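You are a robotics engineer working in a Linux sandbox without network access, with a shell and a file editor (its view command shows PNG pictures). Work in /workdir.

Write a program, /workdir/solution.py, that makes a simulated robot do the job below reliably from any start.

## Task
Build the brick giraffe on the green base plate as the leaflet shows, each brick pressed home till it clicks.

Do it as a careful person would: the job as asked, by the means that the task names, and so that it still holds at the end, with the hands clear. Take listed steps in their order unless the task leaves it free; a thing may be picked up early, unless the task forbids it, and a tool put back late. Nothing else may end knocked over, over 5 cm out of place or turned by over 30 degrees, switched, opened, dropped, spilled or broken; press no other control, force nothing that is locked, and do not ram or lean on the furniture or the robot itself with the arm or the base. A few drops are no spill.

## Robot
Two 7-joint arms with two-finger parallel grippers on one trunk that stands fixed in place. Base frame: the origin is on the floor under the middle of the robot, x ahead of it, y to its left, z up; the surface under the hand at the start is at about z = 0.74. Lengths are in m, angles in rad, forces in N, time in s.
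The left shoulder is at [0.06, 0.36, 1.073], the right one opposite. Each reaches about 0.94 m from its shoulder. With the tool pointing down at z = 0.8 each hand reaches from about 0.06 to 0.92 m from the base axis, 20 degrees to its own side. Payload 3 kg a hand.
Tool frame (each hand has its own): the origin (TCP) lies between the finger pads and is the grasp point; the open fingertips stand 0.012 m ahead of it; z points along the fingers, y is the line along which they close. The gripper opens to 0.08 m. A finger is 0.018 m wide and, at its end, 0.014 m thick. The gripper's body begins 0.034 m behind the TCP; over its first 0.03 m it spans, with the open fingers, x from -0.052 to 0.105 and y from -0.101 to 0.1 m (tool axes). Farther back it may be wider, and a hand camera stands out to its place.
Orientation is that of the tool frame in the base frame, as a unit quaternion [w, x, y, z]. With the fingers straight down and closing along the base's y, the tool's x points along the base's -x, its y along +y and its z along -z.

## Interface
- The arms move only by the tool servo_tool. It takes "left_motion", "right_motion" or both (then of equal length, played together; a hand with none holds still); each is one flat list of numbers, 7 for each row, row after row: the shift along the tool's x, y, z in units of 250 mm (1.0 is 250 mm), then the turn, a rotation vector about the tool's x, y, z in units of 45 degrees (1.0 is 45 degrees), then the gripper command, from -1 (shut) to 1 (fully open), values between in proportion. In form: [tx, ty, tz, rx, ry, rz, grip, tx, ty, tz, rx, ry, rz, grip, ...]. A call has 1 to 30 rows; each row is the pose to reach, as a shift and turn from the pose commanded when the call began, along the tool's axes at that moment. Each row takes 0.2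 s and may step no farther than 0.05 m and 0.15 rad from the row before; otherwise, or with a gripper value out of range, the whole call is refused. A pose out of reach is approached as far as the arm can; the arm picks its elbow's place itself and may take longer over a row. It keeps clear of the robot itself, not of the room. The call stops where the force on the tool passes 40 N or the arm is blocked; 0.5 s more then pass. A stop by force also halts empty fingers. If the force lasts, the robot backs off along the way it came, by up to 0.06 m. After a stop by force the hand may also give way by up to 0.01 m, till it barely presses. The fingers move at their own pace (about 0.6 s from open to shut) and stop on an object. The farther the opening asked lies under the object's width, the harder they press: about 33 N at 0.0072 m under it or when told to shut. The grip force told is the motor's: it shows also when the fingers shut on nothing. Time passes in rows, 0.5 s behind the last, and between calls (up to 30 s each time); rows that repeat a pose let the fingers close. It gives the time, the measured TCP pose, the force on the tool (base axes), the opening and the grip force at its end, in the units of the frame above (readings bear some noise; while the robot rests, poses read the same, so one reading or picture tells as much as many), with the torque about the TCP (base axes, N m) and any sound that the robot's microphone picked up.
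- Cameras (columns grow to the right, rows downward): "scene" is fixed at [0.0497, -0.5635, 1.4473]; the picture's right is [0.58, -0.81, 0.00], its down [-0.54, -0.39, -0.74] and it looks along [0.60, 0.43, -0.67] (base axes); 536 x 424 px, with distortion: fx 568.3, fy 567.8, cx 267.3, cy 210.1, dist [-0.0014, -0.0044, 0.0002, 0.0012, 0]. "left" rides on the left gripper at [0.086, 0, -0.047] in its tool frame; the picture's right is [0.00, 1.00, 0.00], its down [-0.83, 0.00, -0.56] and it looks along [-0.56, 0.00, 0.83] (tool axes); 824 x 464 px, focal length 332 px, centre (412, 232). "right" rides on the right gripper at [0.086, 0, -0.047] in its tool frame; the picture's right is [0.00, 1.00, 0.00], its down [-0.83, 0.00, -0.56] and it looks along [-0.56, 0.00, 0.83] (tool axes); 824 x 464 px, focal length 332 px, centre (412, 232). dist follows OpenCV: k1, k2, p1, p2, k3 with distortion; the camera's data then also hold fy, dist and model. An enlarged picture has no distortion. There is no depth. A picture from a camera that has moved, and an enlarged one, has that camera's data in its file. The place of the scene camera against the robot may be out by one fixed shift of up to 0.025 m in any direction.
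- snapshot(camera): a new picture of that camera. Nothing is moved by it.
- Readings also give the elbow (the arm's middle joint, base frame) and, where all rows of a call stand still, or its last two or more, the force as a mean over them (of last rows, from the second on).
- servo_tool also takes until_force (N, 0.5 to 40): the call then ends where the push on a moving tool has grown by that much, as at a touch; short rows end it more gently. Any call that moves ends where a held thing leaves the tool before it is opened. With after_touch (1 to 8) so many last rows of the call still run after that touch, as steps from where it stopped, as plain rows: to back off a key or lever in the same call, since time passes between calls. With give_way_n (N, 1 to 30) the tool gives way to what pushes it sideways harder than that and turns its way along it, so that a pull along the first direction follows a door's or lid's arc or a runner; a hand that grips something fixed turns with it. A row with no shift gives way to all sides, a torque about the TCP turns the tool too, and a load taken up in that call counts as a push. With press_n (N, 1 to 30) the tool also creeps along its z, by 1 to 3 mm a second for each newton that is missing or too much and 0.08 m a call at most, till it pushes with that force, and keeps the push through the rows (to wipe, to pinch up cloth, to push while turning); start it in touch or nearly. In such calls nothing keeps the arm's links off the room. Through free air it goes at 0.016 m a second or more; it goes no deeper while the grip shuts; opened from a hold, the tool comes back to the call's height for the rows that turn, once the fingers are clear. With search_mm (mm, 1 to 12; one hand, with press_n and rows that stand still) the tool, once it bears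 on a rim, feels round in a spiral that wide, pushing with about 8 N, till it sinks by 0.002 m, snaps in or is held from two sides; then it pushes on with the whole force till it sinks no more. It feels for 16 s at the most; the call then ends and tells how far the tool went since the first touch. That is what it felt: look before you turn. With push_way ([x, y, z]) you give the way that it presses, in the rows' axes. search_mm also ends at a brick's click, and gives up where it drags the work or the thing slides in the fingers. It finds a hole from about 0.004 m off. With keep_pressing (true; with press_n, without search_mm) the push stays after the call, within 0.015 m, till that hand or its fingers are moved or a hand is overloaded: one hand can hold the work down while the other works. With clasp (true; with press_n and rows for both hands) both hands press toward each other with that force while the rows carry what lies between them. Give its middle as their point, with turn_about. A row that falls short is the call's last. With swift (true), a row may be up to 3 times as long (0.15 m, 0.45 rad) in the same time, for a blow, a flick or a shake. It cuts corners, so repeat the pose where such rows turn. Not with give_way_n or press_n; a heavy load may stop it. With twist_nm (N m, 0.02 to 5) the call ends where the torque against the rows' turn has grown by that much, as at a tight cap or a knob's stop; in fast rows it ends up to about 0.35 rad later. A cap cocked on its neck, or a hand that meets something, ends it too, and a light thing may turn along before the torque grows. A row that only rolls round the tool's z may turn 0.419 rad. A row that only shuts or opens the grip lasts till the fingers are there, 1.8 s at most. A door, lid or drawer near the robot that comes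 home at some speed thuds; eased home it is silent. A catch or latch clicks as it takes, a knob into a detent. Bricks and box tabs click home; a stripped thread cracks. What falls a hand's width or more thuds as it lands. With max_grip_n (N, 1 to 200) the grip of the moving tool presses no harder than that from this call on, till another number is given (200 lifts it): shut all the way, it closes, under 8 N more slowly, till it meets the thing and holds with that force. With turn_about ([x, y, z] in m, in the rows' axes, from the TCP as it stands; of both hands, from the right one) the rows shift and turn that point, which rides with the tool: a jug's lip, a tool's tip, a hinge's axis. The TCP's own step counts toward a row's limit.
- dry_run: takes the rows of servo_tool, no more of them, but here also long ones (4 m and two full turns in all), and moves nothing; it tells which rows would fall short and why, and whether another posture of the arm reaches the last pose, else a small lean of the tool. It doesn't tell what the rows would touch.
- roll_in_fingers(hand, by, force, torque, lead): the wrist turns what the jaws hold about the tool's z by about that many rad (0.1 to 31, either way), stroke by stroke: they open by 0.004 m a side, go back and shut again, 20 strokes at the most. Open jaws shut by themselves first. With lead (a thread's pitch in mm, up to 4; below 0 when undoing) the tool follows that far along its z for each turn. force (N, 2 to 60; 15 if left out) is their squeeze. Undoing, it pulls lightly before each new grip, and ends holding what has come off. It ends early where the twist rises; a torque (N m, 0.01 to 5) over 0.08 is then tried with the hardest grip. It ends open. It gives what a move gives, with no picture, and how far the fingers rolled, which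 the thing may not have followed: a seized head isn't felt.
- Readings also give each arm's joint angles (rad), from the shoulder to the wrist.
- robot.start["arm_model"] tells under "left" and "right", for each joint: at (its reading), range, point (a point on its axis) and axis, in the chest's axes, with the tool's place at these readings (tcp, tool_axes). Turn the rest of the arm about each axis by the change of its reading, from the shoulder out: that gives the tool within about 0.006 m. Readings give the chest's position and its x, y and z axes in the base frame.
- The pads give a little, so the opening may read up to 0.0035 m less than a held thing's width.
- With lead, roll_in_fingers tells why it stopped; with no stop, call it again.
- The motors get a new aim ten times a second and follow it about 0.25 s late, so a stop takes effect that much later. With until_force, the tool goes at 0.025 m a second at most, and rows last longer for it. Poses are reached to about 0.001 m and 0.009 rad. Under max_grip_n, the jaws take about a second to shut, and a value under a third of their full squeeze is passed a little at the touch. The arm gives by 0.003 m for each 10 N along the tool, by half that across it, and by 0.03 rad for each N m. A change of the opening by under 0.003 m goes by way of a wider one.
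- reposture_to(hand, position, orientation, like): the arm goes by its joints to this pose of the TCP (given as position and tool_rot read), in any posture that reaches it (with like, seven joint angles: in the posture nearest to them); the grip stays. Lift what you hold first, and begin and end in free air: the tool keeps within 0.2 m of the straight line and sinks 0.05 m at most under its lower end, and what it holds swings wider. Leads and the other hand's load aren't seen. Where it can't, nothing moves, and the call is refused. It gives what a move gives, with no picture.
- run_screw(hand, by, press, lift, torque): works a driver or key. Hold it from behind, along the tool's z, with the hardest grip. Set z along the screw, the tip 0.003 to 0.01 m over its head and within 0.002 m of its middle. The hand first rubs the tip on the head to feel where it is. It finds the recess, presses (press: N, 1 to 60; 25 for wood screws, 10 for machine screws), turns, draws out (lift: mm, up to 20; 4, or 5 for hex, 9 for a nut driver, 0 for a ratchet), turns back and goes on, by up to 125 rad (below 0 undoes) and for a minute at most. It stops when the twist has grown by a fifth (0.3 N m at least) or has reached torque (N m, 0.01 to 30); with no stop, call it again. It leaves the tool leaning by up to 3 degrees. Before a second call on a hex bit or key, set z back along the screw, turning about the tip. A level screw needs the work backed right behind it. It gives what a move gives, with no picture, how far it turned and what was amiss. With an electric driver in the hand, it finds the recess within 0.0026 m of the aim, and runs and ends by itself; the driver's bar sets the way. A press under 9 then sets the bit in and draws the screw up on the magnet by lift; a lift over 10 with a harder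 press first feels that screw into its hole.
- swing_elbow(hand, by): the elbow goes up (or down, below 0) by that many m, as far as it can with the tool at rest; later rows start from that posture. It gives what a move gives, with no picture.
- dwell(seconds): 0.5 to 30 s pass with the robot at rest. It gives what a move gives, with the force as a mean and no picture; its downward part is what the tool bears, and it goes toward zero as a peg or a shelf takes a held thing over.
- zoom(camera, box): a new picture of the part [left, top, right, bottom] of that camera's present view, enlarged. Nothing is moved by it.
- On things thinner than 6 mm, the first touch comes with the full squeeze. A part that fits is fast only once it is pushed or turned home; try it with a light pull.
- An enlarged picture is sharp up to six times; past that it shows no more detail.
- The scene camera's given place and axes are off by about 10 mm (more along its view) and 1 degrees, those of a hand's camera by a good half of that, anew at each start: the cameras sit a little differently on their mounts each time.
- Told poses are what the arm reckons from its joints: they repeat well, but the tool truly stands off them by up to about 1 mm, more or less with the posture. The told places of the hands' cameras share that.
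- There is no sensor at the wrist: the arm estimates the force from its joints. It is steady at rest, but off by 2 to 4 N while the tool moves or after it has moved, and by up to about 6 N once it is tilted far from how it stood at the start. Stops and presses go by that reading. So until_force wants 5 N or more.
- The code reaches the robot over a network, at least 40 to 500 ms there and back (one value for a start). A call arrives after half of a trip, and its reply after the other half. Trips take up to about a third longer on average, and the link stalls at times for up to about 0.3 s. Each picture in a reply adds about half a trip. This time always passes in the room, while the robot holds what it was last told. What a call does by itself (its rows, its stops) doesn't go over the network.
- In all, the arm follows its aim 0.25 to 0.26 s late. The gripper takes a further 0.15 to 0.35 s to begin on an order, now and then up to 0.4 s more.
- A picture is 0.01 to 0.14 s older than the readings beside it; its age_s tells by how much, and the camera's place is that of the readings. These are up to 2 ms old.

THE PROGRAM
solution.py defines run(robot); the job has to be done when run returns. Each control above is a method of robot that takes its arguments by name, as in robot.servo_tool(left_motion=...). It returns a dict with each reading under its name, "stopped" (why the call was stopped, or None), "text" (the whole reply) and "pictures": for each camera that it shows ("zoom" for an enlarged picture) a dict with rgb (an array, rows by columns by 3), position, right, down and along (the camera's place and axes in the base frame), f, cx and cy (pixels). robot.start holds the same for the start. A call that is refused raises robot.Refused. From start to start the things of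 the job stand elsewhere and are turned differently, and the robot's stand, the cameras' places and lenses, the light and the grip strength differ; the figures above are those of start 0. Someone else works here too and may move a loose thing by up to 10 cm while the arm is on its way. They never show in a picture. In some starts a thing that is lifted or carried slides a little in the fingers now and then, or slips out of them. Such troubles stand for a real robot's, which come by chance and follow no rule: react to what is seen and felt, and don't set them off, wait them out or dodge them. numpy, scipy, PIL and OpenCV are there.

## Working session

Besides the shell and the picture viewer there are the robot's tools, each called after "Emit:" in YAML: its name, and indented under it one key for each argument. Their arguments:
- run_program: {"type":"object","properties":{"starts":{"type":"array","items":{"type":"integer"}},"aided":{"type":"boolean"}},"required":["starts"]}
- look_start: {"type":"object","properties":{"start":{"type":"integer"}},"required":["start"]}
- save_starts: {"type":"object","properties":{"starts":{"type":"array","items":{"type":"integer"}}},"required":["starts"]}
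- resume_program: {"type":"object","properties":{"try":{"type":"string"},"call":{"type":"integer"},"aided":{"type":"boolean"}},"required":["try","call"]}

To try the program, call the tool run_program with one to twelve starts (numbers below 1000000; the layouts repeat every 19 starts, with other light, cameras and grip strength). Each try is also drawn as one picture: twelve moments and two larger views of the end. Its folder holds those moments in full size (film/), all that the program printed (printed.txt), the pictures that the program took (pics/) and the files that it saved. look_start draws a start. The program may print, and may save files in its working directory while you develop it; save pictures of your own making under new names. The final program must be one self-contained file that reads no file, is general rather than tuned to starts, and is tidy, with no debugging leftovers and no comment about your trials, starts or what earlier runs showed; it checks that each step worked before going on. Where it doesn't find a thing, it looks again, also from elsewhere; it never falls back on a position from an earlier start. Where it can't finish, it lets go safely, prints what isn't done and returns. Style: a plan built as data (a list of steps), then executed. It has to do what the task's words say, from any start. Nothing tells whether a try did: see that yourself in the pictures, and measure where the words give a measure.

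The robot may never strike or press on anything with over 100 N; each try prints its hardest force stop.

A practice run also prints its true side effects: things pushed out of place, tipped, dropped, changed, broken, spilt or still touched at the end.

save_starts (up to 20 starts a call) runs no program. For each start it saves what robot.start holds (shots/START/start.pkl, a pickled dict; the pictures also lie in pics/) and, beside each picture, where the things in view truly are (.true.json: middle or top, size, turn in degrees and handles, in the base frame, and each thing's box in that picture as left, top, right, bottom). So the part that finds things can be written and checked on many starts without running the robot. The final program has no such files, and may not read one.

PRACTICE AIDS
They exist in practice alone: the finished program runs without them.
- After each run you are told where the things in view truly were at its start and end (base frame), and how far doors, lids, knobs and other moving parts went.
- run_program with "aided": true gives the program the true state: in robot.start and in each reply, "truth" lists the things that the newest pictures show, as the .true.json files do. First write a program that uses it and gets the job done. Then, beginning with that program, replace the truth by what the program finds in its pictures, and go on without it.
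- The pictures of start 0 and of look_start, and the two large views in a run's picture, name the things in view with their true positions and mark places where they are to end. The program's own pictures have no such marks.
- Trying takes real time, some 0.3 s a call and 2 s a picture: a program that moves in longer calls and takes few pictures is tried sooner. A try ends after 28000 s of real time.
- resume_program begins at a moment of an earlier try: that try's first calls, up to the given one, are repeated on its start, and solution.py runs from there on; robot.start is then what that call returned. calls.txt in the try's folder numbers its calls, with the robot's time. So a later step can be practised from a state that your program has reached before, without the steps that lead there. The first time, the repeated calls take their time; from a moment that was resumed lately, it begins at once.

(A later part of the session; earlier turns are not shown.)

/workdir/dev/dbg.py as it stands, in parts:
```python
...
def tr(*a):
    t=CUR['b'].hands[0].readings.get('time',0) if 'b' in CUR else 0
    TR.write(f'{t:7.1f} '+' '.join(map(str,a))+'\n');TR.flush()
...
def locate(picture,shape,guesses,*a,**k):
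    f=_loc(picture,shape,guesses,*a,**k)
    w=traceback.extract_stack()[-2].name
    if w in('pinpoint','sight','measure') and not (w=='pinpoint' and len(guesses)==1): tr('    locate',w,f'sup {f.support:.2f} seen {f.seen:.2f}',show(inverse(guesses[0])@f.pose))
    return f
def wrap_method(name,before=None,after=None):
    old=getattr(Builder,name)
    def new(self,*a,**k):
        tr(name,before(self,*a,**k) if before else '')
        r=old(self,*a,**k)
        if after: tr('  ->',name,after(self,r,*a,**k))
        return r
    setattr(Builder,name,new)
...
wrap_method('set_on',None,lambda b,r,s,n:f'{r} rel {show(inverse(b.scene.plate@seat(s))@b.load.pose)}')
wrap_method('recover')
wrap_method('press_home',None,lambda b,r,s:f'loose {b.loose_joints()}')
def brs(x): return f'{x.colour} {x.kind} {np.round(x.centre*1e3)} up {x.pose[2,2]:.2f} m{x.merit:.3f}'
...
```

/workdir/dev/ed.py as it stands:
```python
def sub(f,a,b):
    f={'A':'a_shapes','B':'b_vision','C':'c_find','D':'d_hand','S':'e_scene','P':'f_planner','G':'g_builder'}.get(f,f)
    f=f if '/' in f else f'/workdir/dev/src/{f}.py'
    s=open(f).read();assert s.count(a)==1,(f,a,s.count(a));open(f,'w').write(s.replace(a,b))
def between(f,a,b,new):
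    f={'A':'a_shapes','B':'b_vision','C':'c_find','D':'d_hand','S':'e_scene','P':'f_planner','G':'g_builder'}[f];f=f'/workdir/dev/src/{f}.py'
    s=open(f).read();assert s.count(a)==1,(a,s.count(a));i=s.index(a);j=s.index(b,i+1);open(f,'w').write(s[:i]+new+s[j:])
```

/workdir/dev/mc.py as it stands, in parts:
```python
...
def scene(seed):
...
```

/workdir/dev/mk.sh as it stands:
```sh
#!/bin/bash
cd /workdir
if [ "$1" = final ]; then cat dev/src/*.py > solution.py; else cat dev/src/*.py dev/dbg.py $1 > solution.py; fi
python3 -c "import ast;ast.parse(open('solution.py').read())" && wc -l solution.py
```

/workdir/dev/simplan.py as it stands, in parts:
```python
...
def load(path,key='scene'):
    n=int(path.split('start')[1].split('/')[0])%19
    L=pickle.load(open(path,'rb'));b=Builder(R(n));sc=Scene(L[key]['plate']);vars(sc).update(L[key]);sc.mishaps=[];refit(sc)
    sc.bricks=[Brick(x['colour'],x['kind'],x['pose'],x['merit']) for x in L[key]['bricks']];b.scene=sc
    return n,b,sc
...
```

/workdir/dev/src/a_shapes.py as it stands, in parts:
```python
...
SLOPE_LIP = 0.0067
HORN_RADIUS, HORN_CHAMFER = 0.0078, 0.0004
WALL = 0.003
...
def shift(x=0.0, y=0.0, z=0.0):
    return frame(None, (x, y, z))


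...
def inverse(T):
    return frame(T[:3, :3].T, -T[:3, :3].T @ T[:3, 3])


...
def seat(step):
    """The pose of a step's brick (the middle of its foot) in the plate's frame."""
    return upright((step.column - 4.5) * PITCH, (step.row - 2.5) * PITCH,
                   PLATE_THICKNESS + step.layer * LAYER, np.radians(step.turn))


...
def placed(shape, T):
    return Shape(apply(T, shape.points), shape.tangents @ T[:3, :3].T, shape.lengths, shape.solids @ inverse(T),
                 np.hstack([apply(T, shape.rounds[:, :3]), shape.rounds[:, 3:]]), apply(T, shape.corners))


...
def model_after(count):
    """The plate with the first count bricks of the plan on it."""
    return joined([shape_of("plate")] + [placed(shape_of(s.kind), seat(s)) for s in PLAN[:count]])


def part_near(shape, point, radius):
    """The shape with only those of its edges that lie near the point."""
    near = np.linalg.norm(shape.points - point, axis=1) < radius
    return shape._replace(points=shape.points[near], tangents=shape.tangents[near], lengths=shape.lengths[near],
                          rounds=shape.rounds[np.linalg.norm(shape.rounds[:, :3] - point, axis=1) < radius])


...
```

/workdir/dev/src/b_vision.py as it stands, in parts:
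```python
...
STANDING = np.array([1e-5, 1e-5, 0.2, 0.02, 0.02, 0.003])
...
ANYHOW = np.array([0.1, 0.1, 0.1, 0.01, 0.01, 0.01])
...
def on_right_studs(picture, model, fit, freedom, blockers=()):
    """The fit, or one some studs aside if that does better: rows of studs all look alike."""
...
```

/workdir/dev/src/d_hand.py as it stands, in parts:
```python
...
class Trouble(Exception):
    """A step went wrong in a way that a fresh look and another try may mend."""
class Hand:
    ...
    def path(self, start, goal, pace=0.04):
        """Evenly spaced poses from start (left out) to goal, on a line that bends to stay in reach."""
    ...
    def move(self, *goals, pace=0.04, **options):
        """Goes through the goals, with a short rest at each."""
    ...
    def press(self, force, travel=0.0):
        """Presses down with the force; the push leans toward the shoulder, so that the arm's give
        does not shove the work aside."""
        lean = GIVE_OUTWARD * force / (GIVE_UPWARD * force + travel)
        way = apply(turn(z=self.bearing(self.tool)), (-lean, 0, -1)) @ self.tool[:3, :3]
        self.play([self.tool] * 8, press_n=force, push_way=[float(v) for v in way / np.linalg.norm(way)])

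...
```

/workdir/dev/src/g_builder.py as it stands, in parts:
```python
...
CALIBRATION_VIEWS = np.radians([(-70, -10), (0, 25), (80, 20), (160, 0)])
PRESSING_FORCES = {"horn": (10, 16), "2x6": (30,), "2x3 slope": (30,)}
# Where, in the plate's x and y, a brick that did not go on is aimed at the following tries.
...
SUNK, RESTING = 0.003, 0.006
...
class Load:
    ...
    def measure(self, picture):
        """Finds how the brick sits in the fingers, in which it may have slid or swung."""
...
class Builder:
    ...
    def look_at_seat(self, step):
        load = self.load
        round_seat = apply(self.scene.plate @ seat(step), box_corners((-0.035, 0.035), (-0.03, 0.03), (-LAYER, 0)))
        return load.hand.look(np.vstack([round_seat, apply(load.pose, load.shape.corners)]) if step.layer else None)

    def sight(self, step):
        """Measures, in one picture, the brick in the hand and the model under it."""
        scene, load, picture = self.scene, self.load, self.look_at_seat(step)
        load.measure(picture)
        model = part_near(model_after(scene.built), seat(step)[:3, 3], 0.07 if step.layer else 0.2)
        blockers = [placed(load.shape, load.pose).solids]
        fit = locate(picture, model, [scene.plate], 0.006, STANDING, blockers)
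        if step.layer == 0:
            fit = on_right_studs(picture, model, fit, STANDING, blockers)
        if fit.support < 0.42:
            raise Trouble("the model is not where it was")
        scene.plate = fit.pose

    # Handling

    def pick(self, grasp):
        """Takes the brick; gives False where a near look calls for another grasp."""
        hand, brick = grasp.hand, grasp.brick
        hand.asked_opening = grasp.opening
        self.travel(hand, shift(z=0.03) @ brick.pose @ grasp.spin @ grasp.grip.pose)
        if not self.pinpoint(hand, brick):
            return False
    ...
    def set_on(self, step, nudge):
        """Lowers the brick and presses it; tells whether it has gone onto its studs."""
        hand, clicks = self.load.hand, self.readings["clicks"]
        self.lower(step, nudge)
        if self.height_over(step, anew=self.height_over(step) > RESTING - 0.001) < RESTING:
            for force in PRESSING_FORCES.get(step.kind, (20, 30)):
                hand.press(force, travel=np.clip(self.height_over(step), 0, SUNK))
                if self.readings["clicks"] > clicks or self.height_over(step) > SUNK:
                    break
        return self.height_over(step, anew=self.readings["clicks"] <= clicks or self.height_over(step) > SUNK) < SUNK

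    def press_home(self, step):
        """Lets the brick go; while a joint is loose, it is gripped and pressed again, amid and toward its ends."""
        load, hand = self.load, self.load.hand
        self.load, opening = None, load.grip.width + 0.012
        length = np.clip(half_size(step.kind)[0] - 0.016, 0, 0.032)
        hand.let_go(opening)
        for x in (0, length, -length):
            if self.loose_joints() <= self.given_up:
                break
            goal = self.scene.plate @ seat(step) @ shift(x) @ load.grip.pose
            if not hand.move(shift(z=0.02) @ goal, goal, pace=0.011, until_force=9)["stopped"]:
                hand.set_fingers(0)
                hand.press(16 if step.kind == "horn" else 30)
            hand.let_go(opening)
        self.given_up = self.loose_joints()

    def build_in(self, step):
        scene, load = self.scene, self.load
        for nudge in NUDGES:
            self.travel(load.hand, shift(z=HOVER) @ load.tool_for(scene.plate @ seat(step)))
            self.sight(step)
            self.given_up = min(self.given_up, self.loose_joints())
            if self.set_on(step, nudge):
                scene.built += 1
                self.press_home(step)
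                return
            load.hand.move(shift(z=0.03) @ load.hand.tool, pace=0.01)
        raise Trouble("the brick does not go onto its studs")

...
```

```bash
cd /workdir && cp -r dev/src dev/src_v3 && python3 - <<'E'
import sys;sys.path.insert(0,'dev')
from ed import *
sub('A','HORN_RADIUS, HORN_CHAMFER = 0.0078, 0.0004','HORN_RADIUS, HORN_CHAMFER = 0.0079, 0.0004')
between('G','    def sight(self, step):','    # Handling','''    def find_model(self, picture, step, guess, freedom):
        """Fits the part of the model round a step's seat, as far as the brick in the hand leaves it in view."""
        model = part_near(model_after(self.scene.built), seat(step)[:3, 3], 0.07 if step.layer else 0.2)
        blockers = [placed(self.load.shape, self.load.pose).solids]
        fit = locate(picture, model, [guess], 0.006, freedom, blockers)
        return fit if step.layer else on_right_studs(picture, model, fit, freedom, blockers)

    def sight(self, step):
        """Measures, in one picture, the brick in the hand and the model under it."""
        picture = self.look_at_seat(step)
        self.load.measure(picture)
        fit = self.find_model(picture, step, self.scene.plate, STANDING)
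        if fit.support < 0.42:
            raise Trouble("the model is not where it was")
        self.scene.plate = fit.pose

''')
sub('G','''    def press_home(self, step):''','''    def caught(self, step):
        """Lifts a brick that seems to have missed its studs. If the model comes along, the brick is
        on them after all: both are set back, and it is pressed in."""
        plate, hand, low = self.scene.plate, self.load.hand, self.load.hand.tool
        for height in (0.008, 0.016):
            hand.move(shift(z=height) @ low, pace=0.004)
        picture = self.look_at_seat(step)
        fit = max((self.find_model(picture, step, guess, ANYHOW) for guess in (plate, hand.tool @ inverse(low) @ plate)),
                  key=merit_of)
        if fit.support < 0.42 or ((fit.pose - plate) @ seat(step))[2, 3] < 0.008:
            return False
        hand.move(shift(z=-0.002) @ low, pace=0.002, until_force=6)
        hand.press(PRESSING_FORCES.get(step.kind, USUAL_FORCES)[-1], travel=SUNK)
        return True

    def press_home(self, step):''')
sub('G','''PRESSING_FORCES = {"horn"''','''USUAL_FORCES = (20, 30)
PRESSING_FORCES = {"horn"''')
sub('G','PRESSING_FORCES.get(step.kind, (20, 30))','PRESSING_FORCES.get(step.kind, USUAL_FORCES)')
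sub('G','hand.press(16 if step.kind == "horn" else 30)','hand.press(PRESSING_FORCES.get(step.kind, USUAL_FORCES)[-1])')
sub('G','''            if self.set_on(step, nudge):
                scene.built += 1
                self.press_home(step)
                return
            load.hand.move(shift(z=0.03) @ load.hand.tool, pace=0.01)
''','''            if self.set_on(step, nudge) or self.caught(step):
                scene.built += 1
                self.press_home(step)
                return
            load.hand.move(shift(z=0.02) @ load.hand.tool, pace=0.01)
''')
sub('dev/dbg.py',"wrap_method('recover')","wrap_method('recover')\nwrap_method('caught',None,lambda b,r,s:f'{r}')")
sub('dev/dbg.py',"('pinpoint','sight','measure')","('pinpoint','find_model','measure')")
E
cat dev/exp6.py; cat > dev/exp7.py <<'E'

# exercise "caught": pretend that a brick which has gone on has missed
_set_on=Builder.set_on
def fake(self,step,nudge):
    r=_set_on(self,step,nudge)
    if r and self.scene.built in (0,3,7,12,16,18): tr('FAKE miss');return False
    return r
Builder.set_on=fake
E
dev/mk.sh dev/exp7.py
```

```text
_prep2=Builder.prepare
def prepare(self):
    _prep2(self);sc=self.scene
    rng=np.random.default_rng(int(abs(sc.plate[0,3])*1e6))
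    kinds=['2x2','horn',['2x2 slope','2x3 slope'][rng.integers(2)],['2x3','2x6','2x2'][rng.integers(3)]]
    for n,kind in enumerate(kinds):
      try:
        c=[(g.cost+rng.random(),g) for br in sc.bricks if br.kind==kind and br.laid_at is None for g in carrying_grasps(sc,self.hands,br)[:1]]
        g=min(c,key=lambda x:x[0])[1]
        if not self.pick(g) and not self.pick(carrying_grasps(sc,self.hands,g.brick)[0]): continue
        h=g.hand;spot=next(free_spots(sc,h,g.brick,g.grip._replace(rest=turn(y=.2)),True))
        p=sc.plate[:3,3] if n==0 else spot[:3,3]
        T=upright(*p[:2],.749+.115,h.bearing(shift(*p))-h.sign*WRIST_MIDDLE)@turn(*[(.9,0),(0,1.0),(.9,0),(-.9,0)][rng.integers(4)])@DOWN
        if not h.reaches(T): T=upright(*p[:2],.749+.115,h.bearing(shift(*p)))@turn(x=.9)@DOWN
        self.travel(h,h.within_reach(T));h.set_fingers(.07);self.load=None;tr('DROPPED',g.brick.colour,kind,showt(T))
        g.brick.pose=shift(*p);g.brick.laid_at=0;sc.bricks.append(g.brick)
      except (Trouble,StopIteration,ValueError,IndexError) as e: tr('EXP',repr(e));self.free_hands()
    self.survey();tr('AFTER DROPS',[brs(x) for x in sc.bricks if not x.kind or sc.astray(x)])
Builder.prepare=prepare
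1910 solution.py
```

```bash
cd /workdir && cat dev/exp6.py dev/exp7.py > dev/exp8.py && dev/mk.sh dev/exp8.py
```

```text
1931 solution.py
```

Emit:
run_program:
  starts: [1,2,6,10,13,14,16,37]

```text
start 1: the program ran to its end; ended at 399 s after 137 calls; force stops 4, the hardest at 40 N; side effects: none; picture: runs/015_start1/film.png
truly, at the start (base frame, m): green base plate middle [0.504, -0.147, 0.754], turned 176.0 degrees; black two-by-two brick middle [0.706, -0.339, 0.761], turned 84.0 degrees; black two-by-two brick middle [0.5, -0.459, 0.761], turned -165.0 degrees; light green two-by-two brick middle [0.642, -0.102, 0.761], turned -139.0 degrees; yellow two-by-two brick middle [0.69, -0.174, 0.761], turned 87.0 degrees; yellow two-by-two brick middle [0.576, -0.425, 0.761], turned 155.0 degrees; yellow two-by-two brick middle [0.766, 0.153, 0.752], turned -44.0 degrees; yellow two-by-two brick middle [0.522, -0.301, 0.761], turned 82.0 degrees; yellow two-by-six brick middle [0.551, 0.065, 0.761], turned -120.0 degrees; yellow two-by-two sloped brick middle [0.541, 0.249, 0.761], turned -167.0 degrees; brown two-by-two brick middle [0.502, 0.378, 0.752], turned -95.0 degrees; yellow two-by-two brick middle [0.613, 0.175, 0.761], turned -16.0 degrees; yellow two-by-two sloped brick middle [0.471, 0.002, 0.761], turned 131.0 degrees; brown two-by-two brick middle [0.491, -0.41, 0.761], turned -91.0 degrees; yellow two-by-two brick middle [0.438, 0.368, 0.752], turned -120.0 degrees; brown two-by-two brick middle [0.7, 0.346, 0.752], turned -31.0 degrees
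truly, at the end (base frame, m): green base plate middle [0.456, -0.303, 0.757], turned -77.0 degrees; black two-by-two brick middle [0.465, -0.348, 0.773], turned 31.0 degrees; black two-by-two brick middle [0.498, -0.458, 0.761], turned -167.0 degrees; light green two-by-two brick middle [0.642, -0.102, 0.761], turned -139.0 degrees; yellow two-by-two brick middle [0.69, -0.174, 0.761], turned 87.0 degrees; yellow two-by-two brick middle [0.533, -0.469, 0.761], turned 90.0 degrees; yellow two-by-two brick middle [0.766, 0.153, 0.752], turned -44.0 degrees; yellow two-by-two brick middle [0.525, -0.297, 0.761], turned 83.0 degrees; yellow two-by-six brick middle [0.487, 0.103, 0.797], turned -32.0 degrees; yellow two-by-two sloped brick middle [0.541, 0.249, 0.761], turned -167.0 degrees; brown two-by-two brick middle [0.502, 0.378, 0.752], turned -95.0 degrees; yellow two-by-two brick middle [0.539, 0.159, 0.761], turned -143.0 degrees; yellow two-by-two sloped brick middle [0.485, 0.192, 0.761], turned 98.0 degrees; brown two-by-two brick middle [0.493, -0.413, 0.761], turned -91.0 degrees; yellow two-by-two brick middle [0.438, 0.368, 0.752], turned -120.0 degrees; brown two-by-two brick middle [0.7, 0.346, 0.752], turned -31.0 degrees
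  trouble: the model is not where it was
  trouble: the right hand did not get where it was sent
  trouble: the right hand did not get where it was sent
  trouble: the right hand did not get where it was sent
  trouble: something is in the way where the brick was to be laid
  trouble: something is in the way where the brick was to be laid
  trouble: the right hand did not get where it was sent
  trouble: something is in the way where the brick was to be laid
  trouble: something is in the way where the brick was to be laid
not done: leaflet step 2, black 2x2
not done: leaflet step 2, black 2x2
not done: leaflet step 2, light green 2x2
not done: leaflet step 3, yellow 2x2
not done: leaflet step 3, yellow 2x2
not done: leaflet step 4, yellow 2x2
not done: leaflet step 4, yellow 2x2
not done: leaflet step 5, yellow 2x6
not done: leaflet step 6, yellow 2x2
not done: leaflet step 6, brown 2x2
not done: leaflet step 6, yellow 2x2 slope
not done: leaflet step 7, brown 2x2
not done: leaflet step 7, yellow 2x2 slope
not done: leaflet step 8, yellow 2x2
not done: leaflet step 8, brown 2x2
not done: leaflet step 9, yellow 2x2
not done: leaflet step 9, yellow 2x3
not done: leaflet step 10, yellow 2x3 slope
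not done: leaflet step 11, black horn
not done: leaflet step 11, black horn
0 of 20 bricks are built in
real 806 sim 398.6

start 2: the program ran to its end; ended at 1300 s after 516 calls; force stops 12, the hardest at 58 N; side effects: giraffe is still touched; picture: runs/015_start2/film.png
truly, at the start (base frame, m): green base plate middle [0.607, -0.148, 0.754], turned 91.0 degrees; black two-by-two brick middle [0.557, -0.271, 0.761], turned 128.0 degrees; black two-by-two brick middle [0.729, -0.476, 0.761], turned 48.0 degrees; light green two-by-two brick middle [0.572, -0.338, 0.761], turned -163.0 degrees; yellow two-by-two brick middle [0.495, -0.44, 0.761], turned -33.0 degrees; yellow two-by-two brick middle [0.593, -0.487, 0.761], turned -175.0 degrees; yellow two-by-two brick middle [0.553, 0.155, 0.761], turned -155.0 degrees; yellow two-by-two brick middle [0.72, -0.258, 0.761], turned -70.0 degrees; yellow two-by-six brick middle [0.505, 0.308, 0.752], turned 52.0 degrees; yellow two-by-two sloped brick middle [0.648, 0.159, 0.761], turned -13.0 degrees; brown two-by-two brick middle [0.493, -0.244, 0.761], turned -56.0 degrees; yellow two-by-two brick middle [0.493, -0.075, 0.761], turned -40.0 degrees; yellow two-by-two sloped brick middle [0.722, -0.032, 0.761], turned -42.0 degrees; brown two-by-two brick middle [0.722, -0.331, 0.761], turned 133.0 degrees; yellow two-by-two brick middle [0.723, 0.226, 0.761], turned -77.0 degrees; brown two-by-two brick middle [0.643, 0.013, 0.761], turned -61.0 degrees
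truly, at the end (base frame, m): green base plate middle [0.648, 0.095, 0.754], turned 179.0 degrees; black two-by-two brick middle [0.696, 0.094, 0.767], turned 179.0 degrees; black two-by-two brick middle [0.632, 0.095, 0.767], turned 179.0 degrees; yellow two-by-two brick middle [0.495, -0.44, 0.761], turned -33.0 degrees; yellow two-by-two brick middle [0.632, 0.094, 0.806], turned -89.0 degrees; yellow two-by-two brick middle [0.559, 0.207, 0.761], turned -108.0 degrees; yellow two-by-two brick middle [0.696, 0.094, 0.787], turned 0.0 degrees; yellow two-by-six brick middle [0.664, 0.095, 0.825], turned -178.0 degrees; yellow two-by-two sloped brick middle [0.758, 0.157, 0.761], turned 50.0 degrees; brown two-by-two brick middle [0.493, -0.244, 0.761], turned -56.0 degrees; yellow two-by-two brick middle [0.632, 0.094, 0.786], turned 90.0 degrees; yellow two-by-two sloped brick middle [0.723, -0.032, 0.761], turned -42.0 degrees; brown two-by-two brick middle [0.722, -0.331, 0.761], turned 133.0 degrees; yellow two-by-two brick middle [0.723, 0.226, 0.761], turned -77.0 degrees; brown two-by-two brick middle [0.68, -0.024, 0.761], turned -124.0 degrees; yellow two-by-two brick middle [0.696, 0.095, 0.806], turned -89.0 degrees
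  trouble: no brick comes to hand
  trouble: no brick comes to hand
  trouble: the model is not where it was
  trouble: the left hand did not get where it was sent
  trouble: the left hand did not get where it was sent
  trouble: the left hand did not get where it was sent
  trouble: the left hand did not get where it was sent
  trouble: the left hand did not get where it was sent
  trouble: the left hand did not get where it was sent
  trouble: the left hand did not get where it was sent
  trouble: the left hand did not get where it was sent
  trouble: the left hand did not get where it was sent
  trouble: the left hand did not get where it was sent
  trouble: the left hand did not get where it was sent
  trouble: the left hand did not get where it was sent
  trouble: the left hand did not get where it was sent
  trouble: the left hand did not get where it was sent
  trouble: a call was refused: row 1 steps farther than a row can; nothing moved
not done: 7 of the joints did not click home
not done: leaflet step 5, yellow 2x6
not done: leaflet step 6, yellow 2x2
not done: leaflet step 6, brown 2x2
not done: leaflet step 6, yellow 2x2 slope
not done: leaflet step 7, brown 2x2
not done: leaflet step 7, yellow 2x2 slope
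not done: leaflet step 8, yellow 2x2
not done: leaflet step 8, brown 2x2
not done: leaflet step 9, yellow 2x2
not done: leaflet step 9, yellow 2x3
not done: leaflet step 10, yellow 2x3 slope
not done: leaflet step 11, black horn
not done: leaflet step 11, black horn
7 of 20 bricks are built in
real 2325 sim 1299.3

start 6: the program ran to its end; ended at 5791 s after 2073 calls; force stops 0; side effects: none; picture: runs/015_start6/film.png
truly, at the start (base frame, m): green base plate middle [0.485, -0.111, 0.754], turned 5.0 degrees; black two-by-two brick middle [0.638, -0.201, 0.761], turned 149.0 degrees; black two-by-two brick middle [0.406, -0.395, 0.761], turned -46.0 degrees; light green two-by-two brick middle [0.627, -0.143, 0.761], turned 168.0 degrees; yellow two-by-two brick middle [0.555, -0.399, 0.761], turned -50.0 degrees; yellow two-by-two brick middle [0.615, -0.064, 0.761], turned 131.0 degrees; yellow two-by-two brick middle [0.429, 0.308, 0.761], turned 98.0 degrees; yellow two-by-two brick middle [0.52, -0.335, 0.761], turned -84.0 degrees; yellow two-by-six brick middle [0.641, 0.049, 0.761], turned -72.0 degrees; yellow two-by-two sloped brick middle [0.458, 0.423, 0.752], turned 10.0 degrees; brown two-by-two brick middle [0.467, 0.107, 0.761], turned 3.0 degrees; yellow two-by-two brick middle [0.476, 0.203, 0.761], turned -47.0 degrees; yellow two-by-two sloped brick middle [0.643, 0.312, 0.761], turned 31.0 degrees; brown two-by-two brick middle [0.456, -0.347, 0.761], turned 63.0 degrees; yellow two-by-two brick middle [0.627, 0.251, 0.761], turned 160.0 degrees; brown two-by-two brick middle [0.653, 0.184, 0.761], turned 4.0 degrees
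truly, at the end (base frame, m): green base plate middle [0.482, -0.111, 0.754], turned 3.0 degrees; black two-by-two brick middle [0.434, -0.114, 0.767], turned -177.0 degrees; black two-by-two brick middle [0.498, -0.11, 0.767], turned -87.0 degrees; light green two-by-two brick middle [0.547, -0.14, 0.767], turned -177.0 degrees; yellow two-by-two brick middle [0.498, -0.11, 0.786], turned -87.0 degrees; yellow two-by-two brick middle [0.532, 0.149, 0.761], turned -174.0 degrees; yellow two-by-two brick middle [0.429, 0.308, 0.761], turned 98.0 degrees; yellow two-by-two brick middle [0.434, -0.114, 0.786], turned -87.0 degrees; yellow two-by-six brick middle [0.564, 0.076, 0.761], turned -152.0 degrees; yellow two-by-two sloped brick middle [0.63, -0.39, 0.761], turned -62.0 degrees; brown two-by-two brick middle [0.467, 0.107, 0.761], turned 3.0 degrees; yellow two-by-two brick middle [0.476, 0.203, 0.761], turned -47.0 degrees; yellow two-by-two sloped brick middle [0.643, 0.312, 0.761], turned 31.0 degrees; brown two-by-two brick middle [0.456, -0.347, 0.761], turned 63.0 degrees; yellow two-by-two brick middle [0.627, 0.251, 0.761], turned 160.0 degrees; brown two-by-two brick middle [0.653, 0.184, 0.761], turned 4.0 degrees
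  trouble: the brick is not where it was seen
  trouble: the brick is not where it was seen
  trouble: no brick comes to hand
  trouble: no brick comes to hand
  trouble: no brick comes to hand
  trouble: no brick comes to hand
  trouble: no brick comes to hand
  trouble: no brick comes to hand
  trouble: no brick comes to hand
  trouble: no brick comes to hand
  trouble: no brick comes to hand
  trouble: no brick comes to hand
  trouble: no brick comes to hand
  trouble: no brick comes to hand
  trouble: no brick comes to hand
not done: leaflet step 4, yellow 2x2
not done: leaflet step 4, yellow 2x2
not done: leaflet step 5, yellow 2x6
not done: leaflet step 6, yellow 2x2
not done: leaflet step 6, brown 2x2
not done: leaflet step 6, yellow 2x2 slope
not done: leaflet step 7, brown 2x2
not done: leaflet step 7, yellow 2x2 slope
not done: leaflet step 8, yellow 2x2
not done: leaflet step 8, brown 2x2
not done: leaflet step 9, yellow 2x2
not done: leaflet step 9, yellow 2x3
not done: leaflet step 10, yellow 2x3 slope
not done: leaflet step 11, black horn
not done: leaflet step 11, black horn
5 of 20 bricks are built in
real 7833 sim 5790.7

start 10: the program ran to its end; ended at 1560 s after 498 calls; force stops 16, the hardest at 80 N; side effects: giraffe is still touched; giraffe is still touched; picture: runs/015_start10/film.png
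truly, at the start (base frame, m): green base plate middle [0.417, -0.102, 0.754], turned 68.0 degrees; black two-by-two brick middle [0.528, -0.071, 0.761], turned -27.0 degrees; black two-by-two brick middle [0.578, -0.302, 0.761], turned 31.0 degrees; light green two-by-two brick middle [0.349, -0.407, 0.761], turned 96.0 degrees; yellow two-by-two brick middle [0.556, -0.459, 0.761], turned 179.0 degrees; yellow two-by-two brick middle [0.49, -0.305, 0.761], turned 6.0 degrees; yellow two-by-two brick middle [0.357, 0.03, 0.761], turned 120.0 degrees; yellow two-by-two brick middle [0.542, -0.229, 0.761], turned -93.0 degrees; yellow two-by-six brick middle [0.352, 0.244, 0.761], turned -69.0 degrees; yellow two-by-two sloped brick middle [0.446, 0.079, 0.761], turned 170.0 degrees; brown two-by-two brick middle [0.653, 0.277, 0.752], turned 84.0 degrees; yellow two-by-two brick middle [0.522, 0.246, 0.761], turned 50.0 degrees; yellow two-by-two sloped brick middle [0.367, 0.095, 0.761], turned 51.0 degrees; brown two-by-two brick middle [0.41, -0.418, 0.761], turned -69.0 degrees; yellow two-by-two brick middle [0.581, 0.093, 0.761], turned 164.0 degrees; brown two-by-two brick middle [0.478, 0.025, 0.761], turned -71.0 degrees
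truly, at the end (base frame, m): green base plate middle [0.407, 0.182, 0.755], turned 105.0 degrees; black two-by-two brick middle [0.42, 0.136, 0.77], turned 16.0 degrees; black two-by-two brick middle [0.401, 0.198, 0.77], turned 109.0 degrees; light green two-by-two brick middle [0.422, 0.252, 0.767], turned -75.0 degrees; yellow two-by-two brick middle [0.396, 0.199, 0.809], turned -156.0 degrees; yellow two-by-two brick middle [0.421, 0.139, 0.809], turned 19.0 degrees; yellow two-by-two brick middle [0.399, 0.199, 0.789], turned 111.0 degrees; yellow two-by-two brick middle [0.421, 0.137, 0.79], turned -163.0 degrees; yellow two-by-six brick middle [0.407, 0.169, 0.83], turned 114.0 degrees; yellow two-by-two sloped brick middle [0.408, 0.285, 0.761], turned -179.0 degrees; brown two-by-two brick middle [0.653, 0.277, 0.752], turned 84.0 degrees; yellow two-by-two brick middle [0.514, 0.252, 0.761], turned 50.0 degrees; yellow two-by-two sloped brick middle [0.328, 0.158, 0.761], turned 90.0 degrees; brown two-by-two brick middle [0.408, -0.413, 0.761], turned -68.0 degrees; yellow two-by-two brick middle [0.574, 0.099, 0.761], turned 164.0 degrees; brown two-by-two brick middle [0.473, 0.031, 0.761], turned -69.0 degrees
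  trouble: no brick comes to hand
  trouble: no brick comes to hand
  trouble: the model is not where it was
  trouble: the left hand did not get where it was sent
  trouble: the left hand did not get where it was sent
  trouble: the left hand did not get where it was sent
  trouble: the left hand did not get where it was sent
  trouble: the left hand did not get where it was sent
  trouble: the left hand did not get where it was sent
  trouble: the left hand did not get where it was sent
  trouble: the left hand did not get where it was sent
  trouble: the left hand did not get where it was sent
  trouble: the left hand did not get where it was sent
  trouble: the left hand did not get where it was sent
  trouble: the left hand did not get where it was sent
  trouble: the left hand did not get where it was sent
  trouble: the left hand did not get where it was sent
  trouble: the left hand did not get where it was sent
not done: 8 of the joints did not click home
not done: leaflet step 5, yellow 2x6
not done: leaflet step 6, yellow 2x2
not done: leaflet step 6, brown 2x2
not done: leaflet step 6, yellow 2x2 slope
not done: leaflet step 7, brown 2x2
not done: leaflet step 7, yellow 2x2 slope
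not done: leaflet step 8, yellow 2x2
not done: leaflet step 8, brown 2x2
not done: leaflet step 9, yellow 2x2
not done: leaflet step 9, yellow 2x3
not done: leaflet step 10, yellow 2x3 slope
not done: leaflet step 11, black horn
not done: leaflet step 11, black horn
7 of 20 bricks are built in
real 2590 sim 1559.4

start 13: the program ran to its end; ended at 660 s after 243 calls; force stops 14, the hardest at 54 N; side effects: giraffe is still touched; picture: runs/015_start13/film.png
truly, at the start (base frame, m): green base plate middle [0.575, -0.077, 0.754], turned -162.0 degrees; black two-by-two brick middle [0.522, -0.359, 0.761], turned 2.0 degrees; black two-by-two brick middle [0.616, -0.208, 0.761], turned -121.0 degrees; light green two-by-two brick middle [0.458, -0.272, 0.761], turned 162.0 degrees; yellow two-by-two brick middle [0.56, -0.246, 0.761], turned -23.0 degrees; yellow two-by-two brick middle [0.447, -0.028, 0.761], turned -176.0 degrees; yellow two-by-two brick middle [0.392, 0.192, 0.761], turned 156.0 degrees; yellow two-by-two brick middle [0.389, -0.089, 0.761], turned 168.0 degrees; yellow two-by-six brick middle [0.594, 0.296, 0.761], turned -86.0 degrees; yellow two-by-two sloped brick middle [0.354, 0.375, 0.752], turned 47.0 degrees; brown two-by-two brick middle [0.449, 0.267, 0.761], turned -23.0 degrees; yellow two-by-two brick middle [0.494, 0.1, 0.761], turned -6.0 degrees; yellow two-by-two sloped brick middle [0.77, 0.246, 0.752], turned 60.0 degrees; brown two-by-two brick middle [0.341, -0.384, 0.752], turned 48.0 degrees; yellow two-by-two brick middle [0.549, 0.15, 0.761], turned -164.0 degrees; brown two-by-two brick middle [0.612, 0.146, 0.761], turned -20.0 degrees
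truly, at the end (base frame, m): green base plate middle [0.581, 0.257, 0.754], turned -42.0 degrees; black two-by-two brick middle [0.556, 0.263, 0.774], turned -10.0 degrees; black two-by-two brick middle [0.567, 0.316, 0.777], turned -40.0 degrees; light green two-by-two brick middle [0.608, 0.19, 0.767], turned -42.0 degrees; yellow two-by-two brick middle [0.558, 0.266, 0.793], turned -10.0 degrees; yellow two-by-two brick middle [0.579, 0.331, 0.774], turned -40.0 degrees; yellow two-by-two brick middle [0.392, 0.192, 0.761], turned 156.0 degrees; yellow two-by-two brick middle [0.559, 0.269, 0.812], turned 170.0 degrees; yellow two-by-six brick middle [0.592, 0.265, 0.831], turned 170.0 degrees; yellow two-by-two sloped brick middle [0.442, 0.311, 0.761], turned 62.0 degrees; brown two-by-two brick middle [0.428, 0.276, 0.761], turned 25.0 degrees; yellow two-by-two brick middle [0.591, 0.345, 0.77], turned 140.0 degrees; yellow two-by-two sloped brick middle [0.77, 0.246, 0.752], turned 60.0 degrees; brown two-by-two brick middle [0.341, -0.384, 0.752], turned 48.0 degrees; yellow two-by-two brick middle [0.465, 0.287, 0.761], turned -118.0 degrees; brown two-by-two brick middle [0.5, 0.32, 0.761], turned 37.0 degrees
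  trouble: the model is not where it was
  trouble: the left hand did not get where it was sent
  trouble: the left hand did not get where it was sent
  trouble: the left hand did not get where it was sent
  trouble: the left hand did not get where it was sent
  trouble: the left hand did not get where it was sent
  trouble: the left hand did not get where it was sent
  trouble: the left hand did not get where it was sent
  trouble: the left hand did not get where it was sent
  trouble: the left hand did not get where it was sent
  trouble: the left hand did not get where it was sent
  trouble: something is in the way where the brick was to be laid
  trouble: the left hand did not get where it was sent
  trouble: the left hand did not get where it was sent
  trouble: the left hand did not get where it was sent
  trouble: the left hand did not get where it was sent
not done: 4 of the joints did not click home
not done: leaflet step 5, yellow 2x6
not done: leaflet step 6, yellow 2x2
not done: leaflet step 6, brown 2x2
not done: leaflet step 6, yellow 2x2 slope
not done: leaflet step 7, brown 2x2
not done: leaflet step 7, yellow 2x2 slope
not done: leaflet step 8, yellow 2x2
not done: leaflet step 8, brown 2x2
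not done: leaflet step 9, yellow 2x2
not done: leaflet step 9, yellow 2x3
not done: leaflet step 10, yellow 2x3 slope
not done: leaflet step 11, black horn
not done: leaflet step 11, black horn
7 of 20 bricks are built in
real 1251 sim 660.0

start 14: the program ran to its end; ended at 667 s after 259 calls; force stops 7, the hardest at 52 N; side effects: giraffe is still touched; picture: runs/015_start14/film.png
truly, at the start (base frame, m): green base plate middle [0.527, -0.071, 0.754], turned -92.0 degrees; black two-by-two brick middle [0.74, -0.12, 0.761], turned 70.0 degrees; black two-by-two brick middle [0.657, -0.422, 0.761], turned -89.0 degrees; light green two-by-two brick middle [0.706, -0.413, 0.761], turned -70.0 degrees; yellow two-by-two brick middle [0.694, -0.261, 0.761], turned -134.0 degrees; yellow two-by-two brick middle [0.604, -0.275, 0.761], turned -161.0 degrees; yellow two-by-two brick middle [0.688, 0.029, 0.761], turned 92.0 degrees; yellow two-by-two brick middle [0.6, -0.41, 0.761], turned -174.0 degrees; yellow two-by-six brick middle [0.52, 0.388, 0.752], turned -164.0 degrees; yellow two-by-two sloped brick middle [0.517, 0.172, 0.761], turned -155.0 degrees; brown two-by-two brick middle [0.75, 0.434, 0.752], turned 50.0 degrees; yellow two-by-two brick middle [0.735, 0.248, 0.761], turned 33.0 degrees; yellow two-by-two sloped brick middle [0.618, 0.438, 0.752], turned 113.0 degrees; brown two-by-two brick middle [0.643, -0.331, 0.761], turned -62.0 degrees; yellow two-by-two brick middle [0.691, 0.108, 0.761], turned 127.0 degrees; brown two-by-two brick middle [0.611, 0.124, 0.761], turned -138.0 degrees
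truly, at the end (base frame, m): green base plate middle [0.634, 0.24, 0.754], turned -34.0 degrees; black two-by-two brick middle [0.674, 0.213, 0.767], turned 146.0 degrees; yellow two-by-two brick middle [0.621, 0.249, 0.786], turned 147.0 degrees; yellow two-by-two brick middle [0.621, 0.249, 0.806], turned -123.0 degrees; yellow two-by-six brick middle [0.647, 0.231, 0.825], turned 147.0 degrees; yellow two-by-two sloped brick middle [0.52, 0.32, 0.761], turned -177.0 degrees; brown two-by-two brick middle [0.75, 0.434, 0.752], turned 50.0 degrees; yellow two-by-two brick middle [0.758, 0.16, 0.761], turned 56.0 degrees; yellow two-by-two sloped brick middle [0.561, 0.323, 0.761], turned 92.0 degrees; brown two-by-two brick middle [0.643, -0.331, 0.761], turned -62.0 degrees; yellow two-by-two brick middle [0.715, 0.083, 0.761], turned 133.0 degrees; brown two-by-two brick middle [0.689, 0.103, 0.761], turned 127.0 degrees; yellow two-by-two brick middle [0.753, 0.285, 0.761], turned -66.0 degrees; yellow two-by-three brick middle [0.565, -0.348, 0.761], turned 94.0 degrees; yellow two-by-three sloped brick middle [0.51, -0.38, 0.761], turned 98.0 degrees; black round brick middle [0.719, 0.317, 0.761], turned -113.0 degrees
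  trouble: the brick slipped out of the fingers
  trouble: the model is not where it was
  trouble: the left hand did not get where it was sent
  trouble: the left hand did not get where it was sent
  trouble: the left hand did not get where it was sent
  trouble: the left hand did not get where it was sent
  trouble: the left hand did not get where it was sent
  trouble: something is in the way where the brick was to be laid
  trouble: something is in the way where the brick was to be laid
  trouble: something is in the way where the brick was to be laid
  trouble: something is in the way where the brick was to be laid
  trouble: something is in the way where the brick was to be laid
  trouble: something is in the way where the brick was to be laid
  trouble: something is in the way where the brick was to be laid
  trouble: the left hand did not get where it was sent
  trouble: the left hand did not get where it was sent
  trouble: something is in the way where the brick was to be laid
not done: leaflet step 5, yellow 2x6
not done: leaflet step 6, yellow 2x2
not done: leaflet step 6, brown 2x2
not done: leaflet step 6, yellow 2x2 slope
not done: leaflet step 7, brown 2x2
not done: leaflet step 7, yellow 2x2 slope
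not done: leaflet step 8, yellow 2x2
not done: leaflet step 8, brown 2x2
not done: leaflet step 9, yellow 2x2
not done: leaflet step 9, yellow 2x3
not done: leaflet step 10, yellow 2x3 slope
not done: leaflet step 11, black horn
not done: leaflet step 11, black horn
7 of 20 bricks are built in
real 1312 sim 667.2

start 16: the program ran to its end; ended at 1440 s after 582 calls; force stops 0; side effects: none; picture: runs/015_start16/film.png
truly, at the start (base frame, m): green base plate middle [0.569, 0.134, 0.754], turned 3.0 degrees; black two-by-two brick middle [0.483, 0.024, 0.761], turned 175.0 degrees; black two-by-two brick middle [0.715, -0.238, 0.761], turned 62.0 degrees; light green two-by-two brick middle [0.485, -0.155, 0.761], turned 31.0 degrees; yellow two-by-two brick middle [0.669, -0.037, 0.761], turned 60.0 degrees; yellow two-by-two brick middle [0.564, -0.039, 0.761], turned 141.0 degrees; yellow two-by-two brick middle [0.623, 0.51, 0.752], turned -175.0 degrees; yellow two-by-two brick middle [0.452, -0.036, 0.761], turned -1.0 degrees; yellow two-by-six brick middle [0.529, 0.368, 0.761], turned -89.0 degrees; yellow two-by-two sloped brick middle [0.718, 0.212, 0.761], turned 4.0 degrees; brown two-by-two brick middle [0.717, 0.495, 0.752], turned -116.0 degrees; yellow two-by-two brick middle [0.607, 0.349, 0.761], turned 97.0 degrees; yellow two-by-two sloped brick middle [0.634, 0.421, 0.761], turned 113.0 degrees; brown two-by-two brick middle [0.691, -0.154, 0.761], turned 88.0 degrees; yellow two-by-two brick middle [0.693, 0.049, 0.761], turned -168.0 degrees; brown two-by-two brick middle [0.471, 0.275, 0.761], turned 95.0 degrees
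truly, at the end (base frame, m): green base plate middle [0.571, 0.134, 0.754], turned 4.0 degrees; black two-by-two brick middle [0.523, 0.131, 0.767], turned -176.0 degrees; black two-by-two brick middle [0.587, 0.135, 0.767], turned 94.0 degrees; light green two-by-two brick middle [0.637, 0.106, 0.767], turned -176.0 degrees; yellow two-by-two brick middle [0.587, 0.135, 0.806], turned 93.0 degrees; yellow two-by-two brick middle [0.587, 0.134, 0.921], turned -176.0 degrees; yellow two-by-two brick middle [0.587, 0.134, 0.844], turned 4.0 degrees; yellow two-by-six brick middle [0.555, 0.132, 0.825], turned -176.0 degrees; yellow two-by-two sloped brick middle [0.555, 0.132, 0.863], turned -176.0 degrees; brown two-by-two brick middle [0.587, 0.134, 0.863], turned -86.0 degrees; yellow two-by-two brick middle [0.587, 0.135, 0.786], turned 94.0 degrees; yellow two-by-two sloped brick middle [0.523, 0.13, 0.844], turned -176.0 degrees; brown two-by-two brick middle [0.587, 0.134, 0.902], turned 94.0 degrees; brown two-by-two brick middle [0.555, 0.132, 0.844], turned -176.0 degrees; yellow two-by-two brick middle [0.587, 0.134, 0.882], turned -86.0 degrees; yellow two-by-three brick middle [0.594, 0.134, 0.94], turned 4.0 degrees
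  trouble: no brick comes to hand
  trouble: no black horn can be taken
20 of 20 bricks are built in
real 2574 sim 1440.0

start 37: the program ran to its end; ended at 821 s after 332 calls; force stops 9, the hardest at 52 N; side effects: none; picture: runs/015_start37/film.png
truly, at the start (base frame, m): green base plate middle [0.691, -0.144, 0.754], turned -177.0 degrees; black two-by-two brick middle [0.531, 0.022, 0.761], turned -147.0 degrees; black two-by-two brick middle [0.489, -0.199, 0.761], turned -170.0 degrees; light green two-by-two brick middle [0.729, -0.443, 0.761], turned 154.0 degrees; yellow two-by-two brick middle [0.559, -0.461, 0.761], turned 3.0 degrees; yellow two-by-two brick middle [0.609, -0.313, 0.761], turned -15.0 degrees; yellow two-by-two brick middle [0.671, 0.048, 0.761], turned 59.0 degrees; yellow two-by-two brick middle [0.617, -0.053, 0.761], turned -164.0 degrees; yellow two-by-six brick middle [0.561, 0.392, 0.752], turned -169.0 degrees; yellow two-by-two sloped brick middle [0.576, 0.261, 0.761], turned 100.0 degrees; brown two-by-two brick middle [0.693, 0.205, 0.761], turned 76.0 degrees; yellow two-by-two brick middle [0.66, 0.27, 0.761], turned 81.0 degrees; yellow two-by-two sloped brick middle [0.591, 0.141, 0.761], turned 28.0 degrees; brown two-by-two brick middle [0.519, -0.14, 0.761], turned 83.0 degrees; yellow two-by-two brick middle [0.58, 0.333, 0.752], turned 145.0 degrees; brown two-by-two brick middle [0.714, 0.12, 0.761], turned 55.0 degrees
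truly, at the end (base frame, m): green base plate middle [0.654, -0.391, 0.754], turned -113.0 degrees; black two-by-two brick middle [0.7, -0.393, 0.776], turned -107.0 degrees; black two-by-two brick middle [0.672, -0.459, 0.775], turned -90.0 degrees; light green two-by-two brick middle [0.708, -0.345, 0.767], turned 157.0 degrees; yellow two-by-two brick middle [0.736, -0.404, 0.766], turned 73.0 degrees; yellow two-by-two brick middle [0.718, -0.398, 0.771], turned 73.0 degrees; yellow two-by-two brick middle [0.711, -0.459, 0.776], turned -129.0 degrees; yellow two-by-two brick middle [0.692, -0.459, 0.775], turned -90.0 degrees; yellow two-by-six brick middle [0.647, -0.405, 0.771], turned -125.0 degrees; yellow two-by-two sloped brick middle [0.6, 0.231, 0.761], turned 166.0 degrees; brown two-by-two brick middle [0.565, -0.053, 0.761], turned -97.0 degrees; yellow two-by-two brick middle [0.66, 0.27, 0.761], turned 81.0 degrees; yellow two-by-two sloped brick middle [0.59, 0.14, 0.761], turned 26.0 degrees; brown two-by-two brick middle [0.519, -0.14, 0.761], turned 83.0 degrees; yellow two-by-two brick middle [0.58, 0.333, 0.752], turned 145.0 degrees; brown two-by-two brick middle [0.714, 0.12, 0.761], turned 55.0 degrees
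  trouble: the fingers met something on the way down
  trouble: the brick slipped out of the fingers
  trouble: the brick slipped out of the fingers
  trouble: the model is not where it was
  trouble: the right hand did not get where it was sent
  trouble: the right hand did not get where it was sent
  trouble: the right hand did not get where it was sent
  trouble: the right hand did not get where it was sent
  trouble: the right hand did not get where it was sent
  trouble: the right hand did not get where it was sent
  trouble: the right hand did not get where it was sent
  trouble: the right hand did not get where it was sent
  trouble: the right hand did not get where it was sent
  trouble: the right hand did not get where it was sent
  trouble: the right hand did not get where it was sent
not done: 5 of the joints did not click home
not done: leaflet step 5, yellow 2x6
not done: leaflet step 6, yellow 2x2
not done: leaflet step 6, brown 2x2
not done: leaflet step 6, yellow 2x2 slope
not done: leaflet step 7, brown 2x2
not done: leaflet step 7, yellow 2x2 slope
not done: leaflet step 8, yellow 2x2
not done: leaflet step 8, brown 2x2
not done: leaflet step 9, yellow 2x2
not done: leaflet step 9, yellow 2x3
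not done: leaflet step 10, yellow 2x3 slope
not done: leaflet step 11, black horn
not done: leaflet step 11, black horn
7 of 20 bricks are built in
real 1498 sim 821.3
```

```bash
cd /workdir; for r in 1 2 10 13 14 16 37; do echo == $r; grep -A9 "FAKE" runs/015_start$r/trace.txt | grep -e FAKE -e " look " -e find_model -e "> caught" -e HEARD | sed 's/  */ /g' | cut -c1-150 | tail -5; done
```

```text
== 1
 329.9 play r 5 [ 453.5 -143.2 790.7] h-4.5 tilt0.7 err [-1. -0.8 0.6] F [-1. -0.5 -0.6] op 0.0307 g 42.0 HEARD pop
 329.9 look 31 right f=332
 329.9 locate find_model sup 0.18 seen 1.35 [ 9.5 -4.9 2. ] r[-0.1 0.7 -0.2]
 329.9 locate find_model sup 0.23 seen 1.45 [-7.4 2.1 0.5] r[-0.1 -0.2 -0.3]
 329.9 -> caught False
== 2
 1226.3 FAKE miss
 1229.8 look 120 left f=614
 1229.8 locate find_model sup 0.78 seen 0.15 [0.9 4.2 0.8] r[-0.1 1.4 0. ]
 1229.8 locate find_model sup 0.87 seen 0.17 [-0.1 -0.3 -0.4] r[-0.3 0.1 0. ]
 1229.8 -> caught False
== 10
 1525.8 FAKE miss
 1529.4 look 114 left f=543
 1529.4 locate find_model sup 0.90 seen 0.12 [2.2 2.7 8.2] r[ 0.6 -0.6 0.1]
 1529.4 locate find_model sup 0.90 seen 0.12 [ 0.4 -0.2 -0.3] r[ 0.3 -0.4 0.1]
 1529.4 -> caught False
== 13
 602.1 FAKE miss
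 605.7 look 56 left f=520
 605.7 locate find_model sup 0.60 seen 0.09 [ 5.1 -2.1 3.2] r[-0.9 -2.1 -0.2]
 605.7 locate find_model sup 0.77 seen 0.12 [-0. 0.7 0. ] r[ 0.2 0.1 -0.1]
 605.7 -> caught False
== 14
 614.2 FAKE miss
 617.5 look 56 left f=629
 617.5 locate find_model sup 0.69 seen 0.17 [1.3 4.4 2.4] r[1. 0.8 0.6]
 617.5 locate find_model sup 0.86 seen 0.20 [-0. 0.2 0.6] r[-0.1 -0.2 0.3]
 617.5 -> caught False
== 16
 1296.8 look 126 left f=620
 1296.8 locate find_model sup 0.54 seen 0.51 [ 5.6 -2.1 -3.2] r[-0.4 -1.2 -0.1]
 1296.8 locate find_model sup 0.80 seen 0.35 [ 5.3 -2.2 -0.5] r[-0.5 -1.4 -0.1]
 1301.0 play l 11 {'until_force': 6} [577.8 125.1 984.5] h3.9 tilt0.7 err [0.5 0.1 2.4] F [ 1.7 -0.2 -0.6] op 0.0148 g 39.9 STOP stopped in row 11 (le
 1303.2 -> caught True
== 37
 779.0 FAKE miss
 782.0 look 80 right f=564
 782.0 locate find_model sup 0.59 seen 0.14 [-1.8 -1. 4.5] r[-0.1 -1.4 0.1]
 782.0 locate find_model sup 0.72 seen 0.15 [0.4 0.3 0. ] r[ 0.1 -0. -0.2]
 782.0 -> caught False
```

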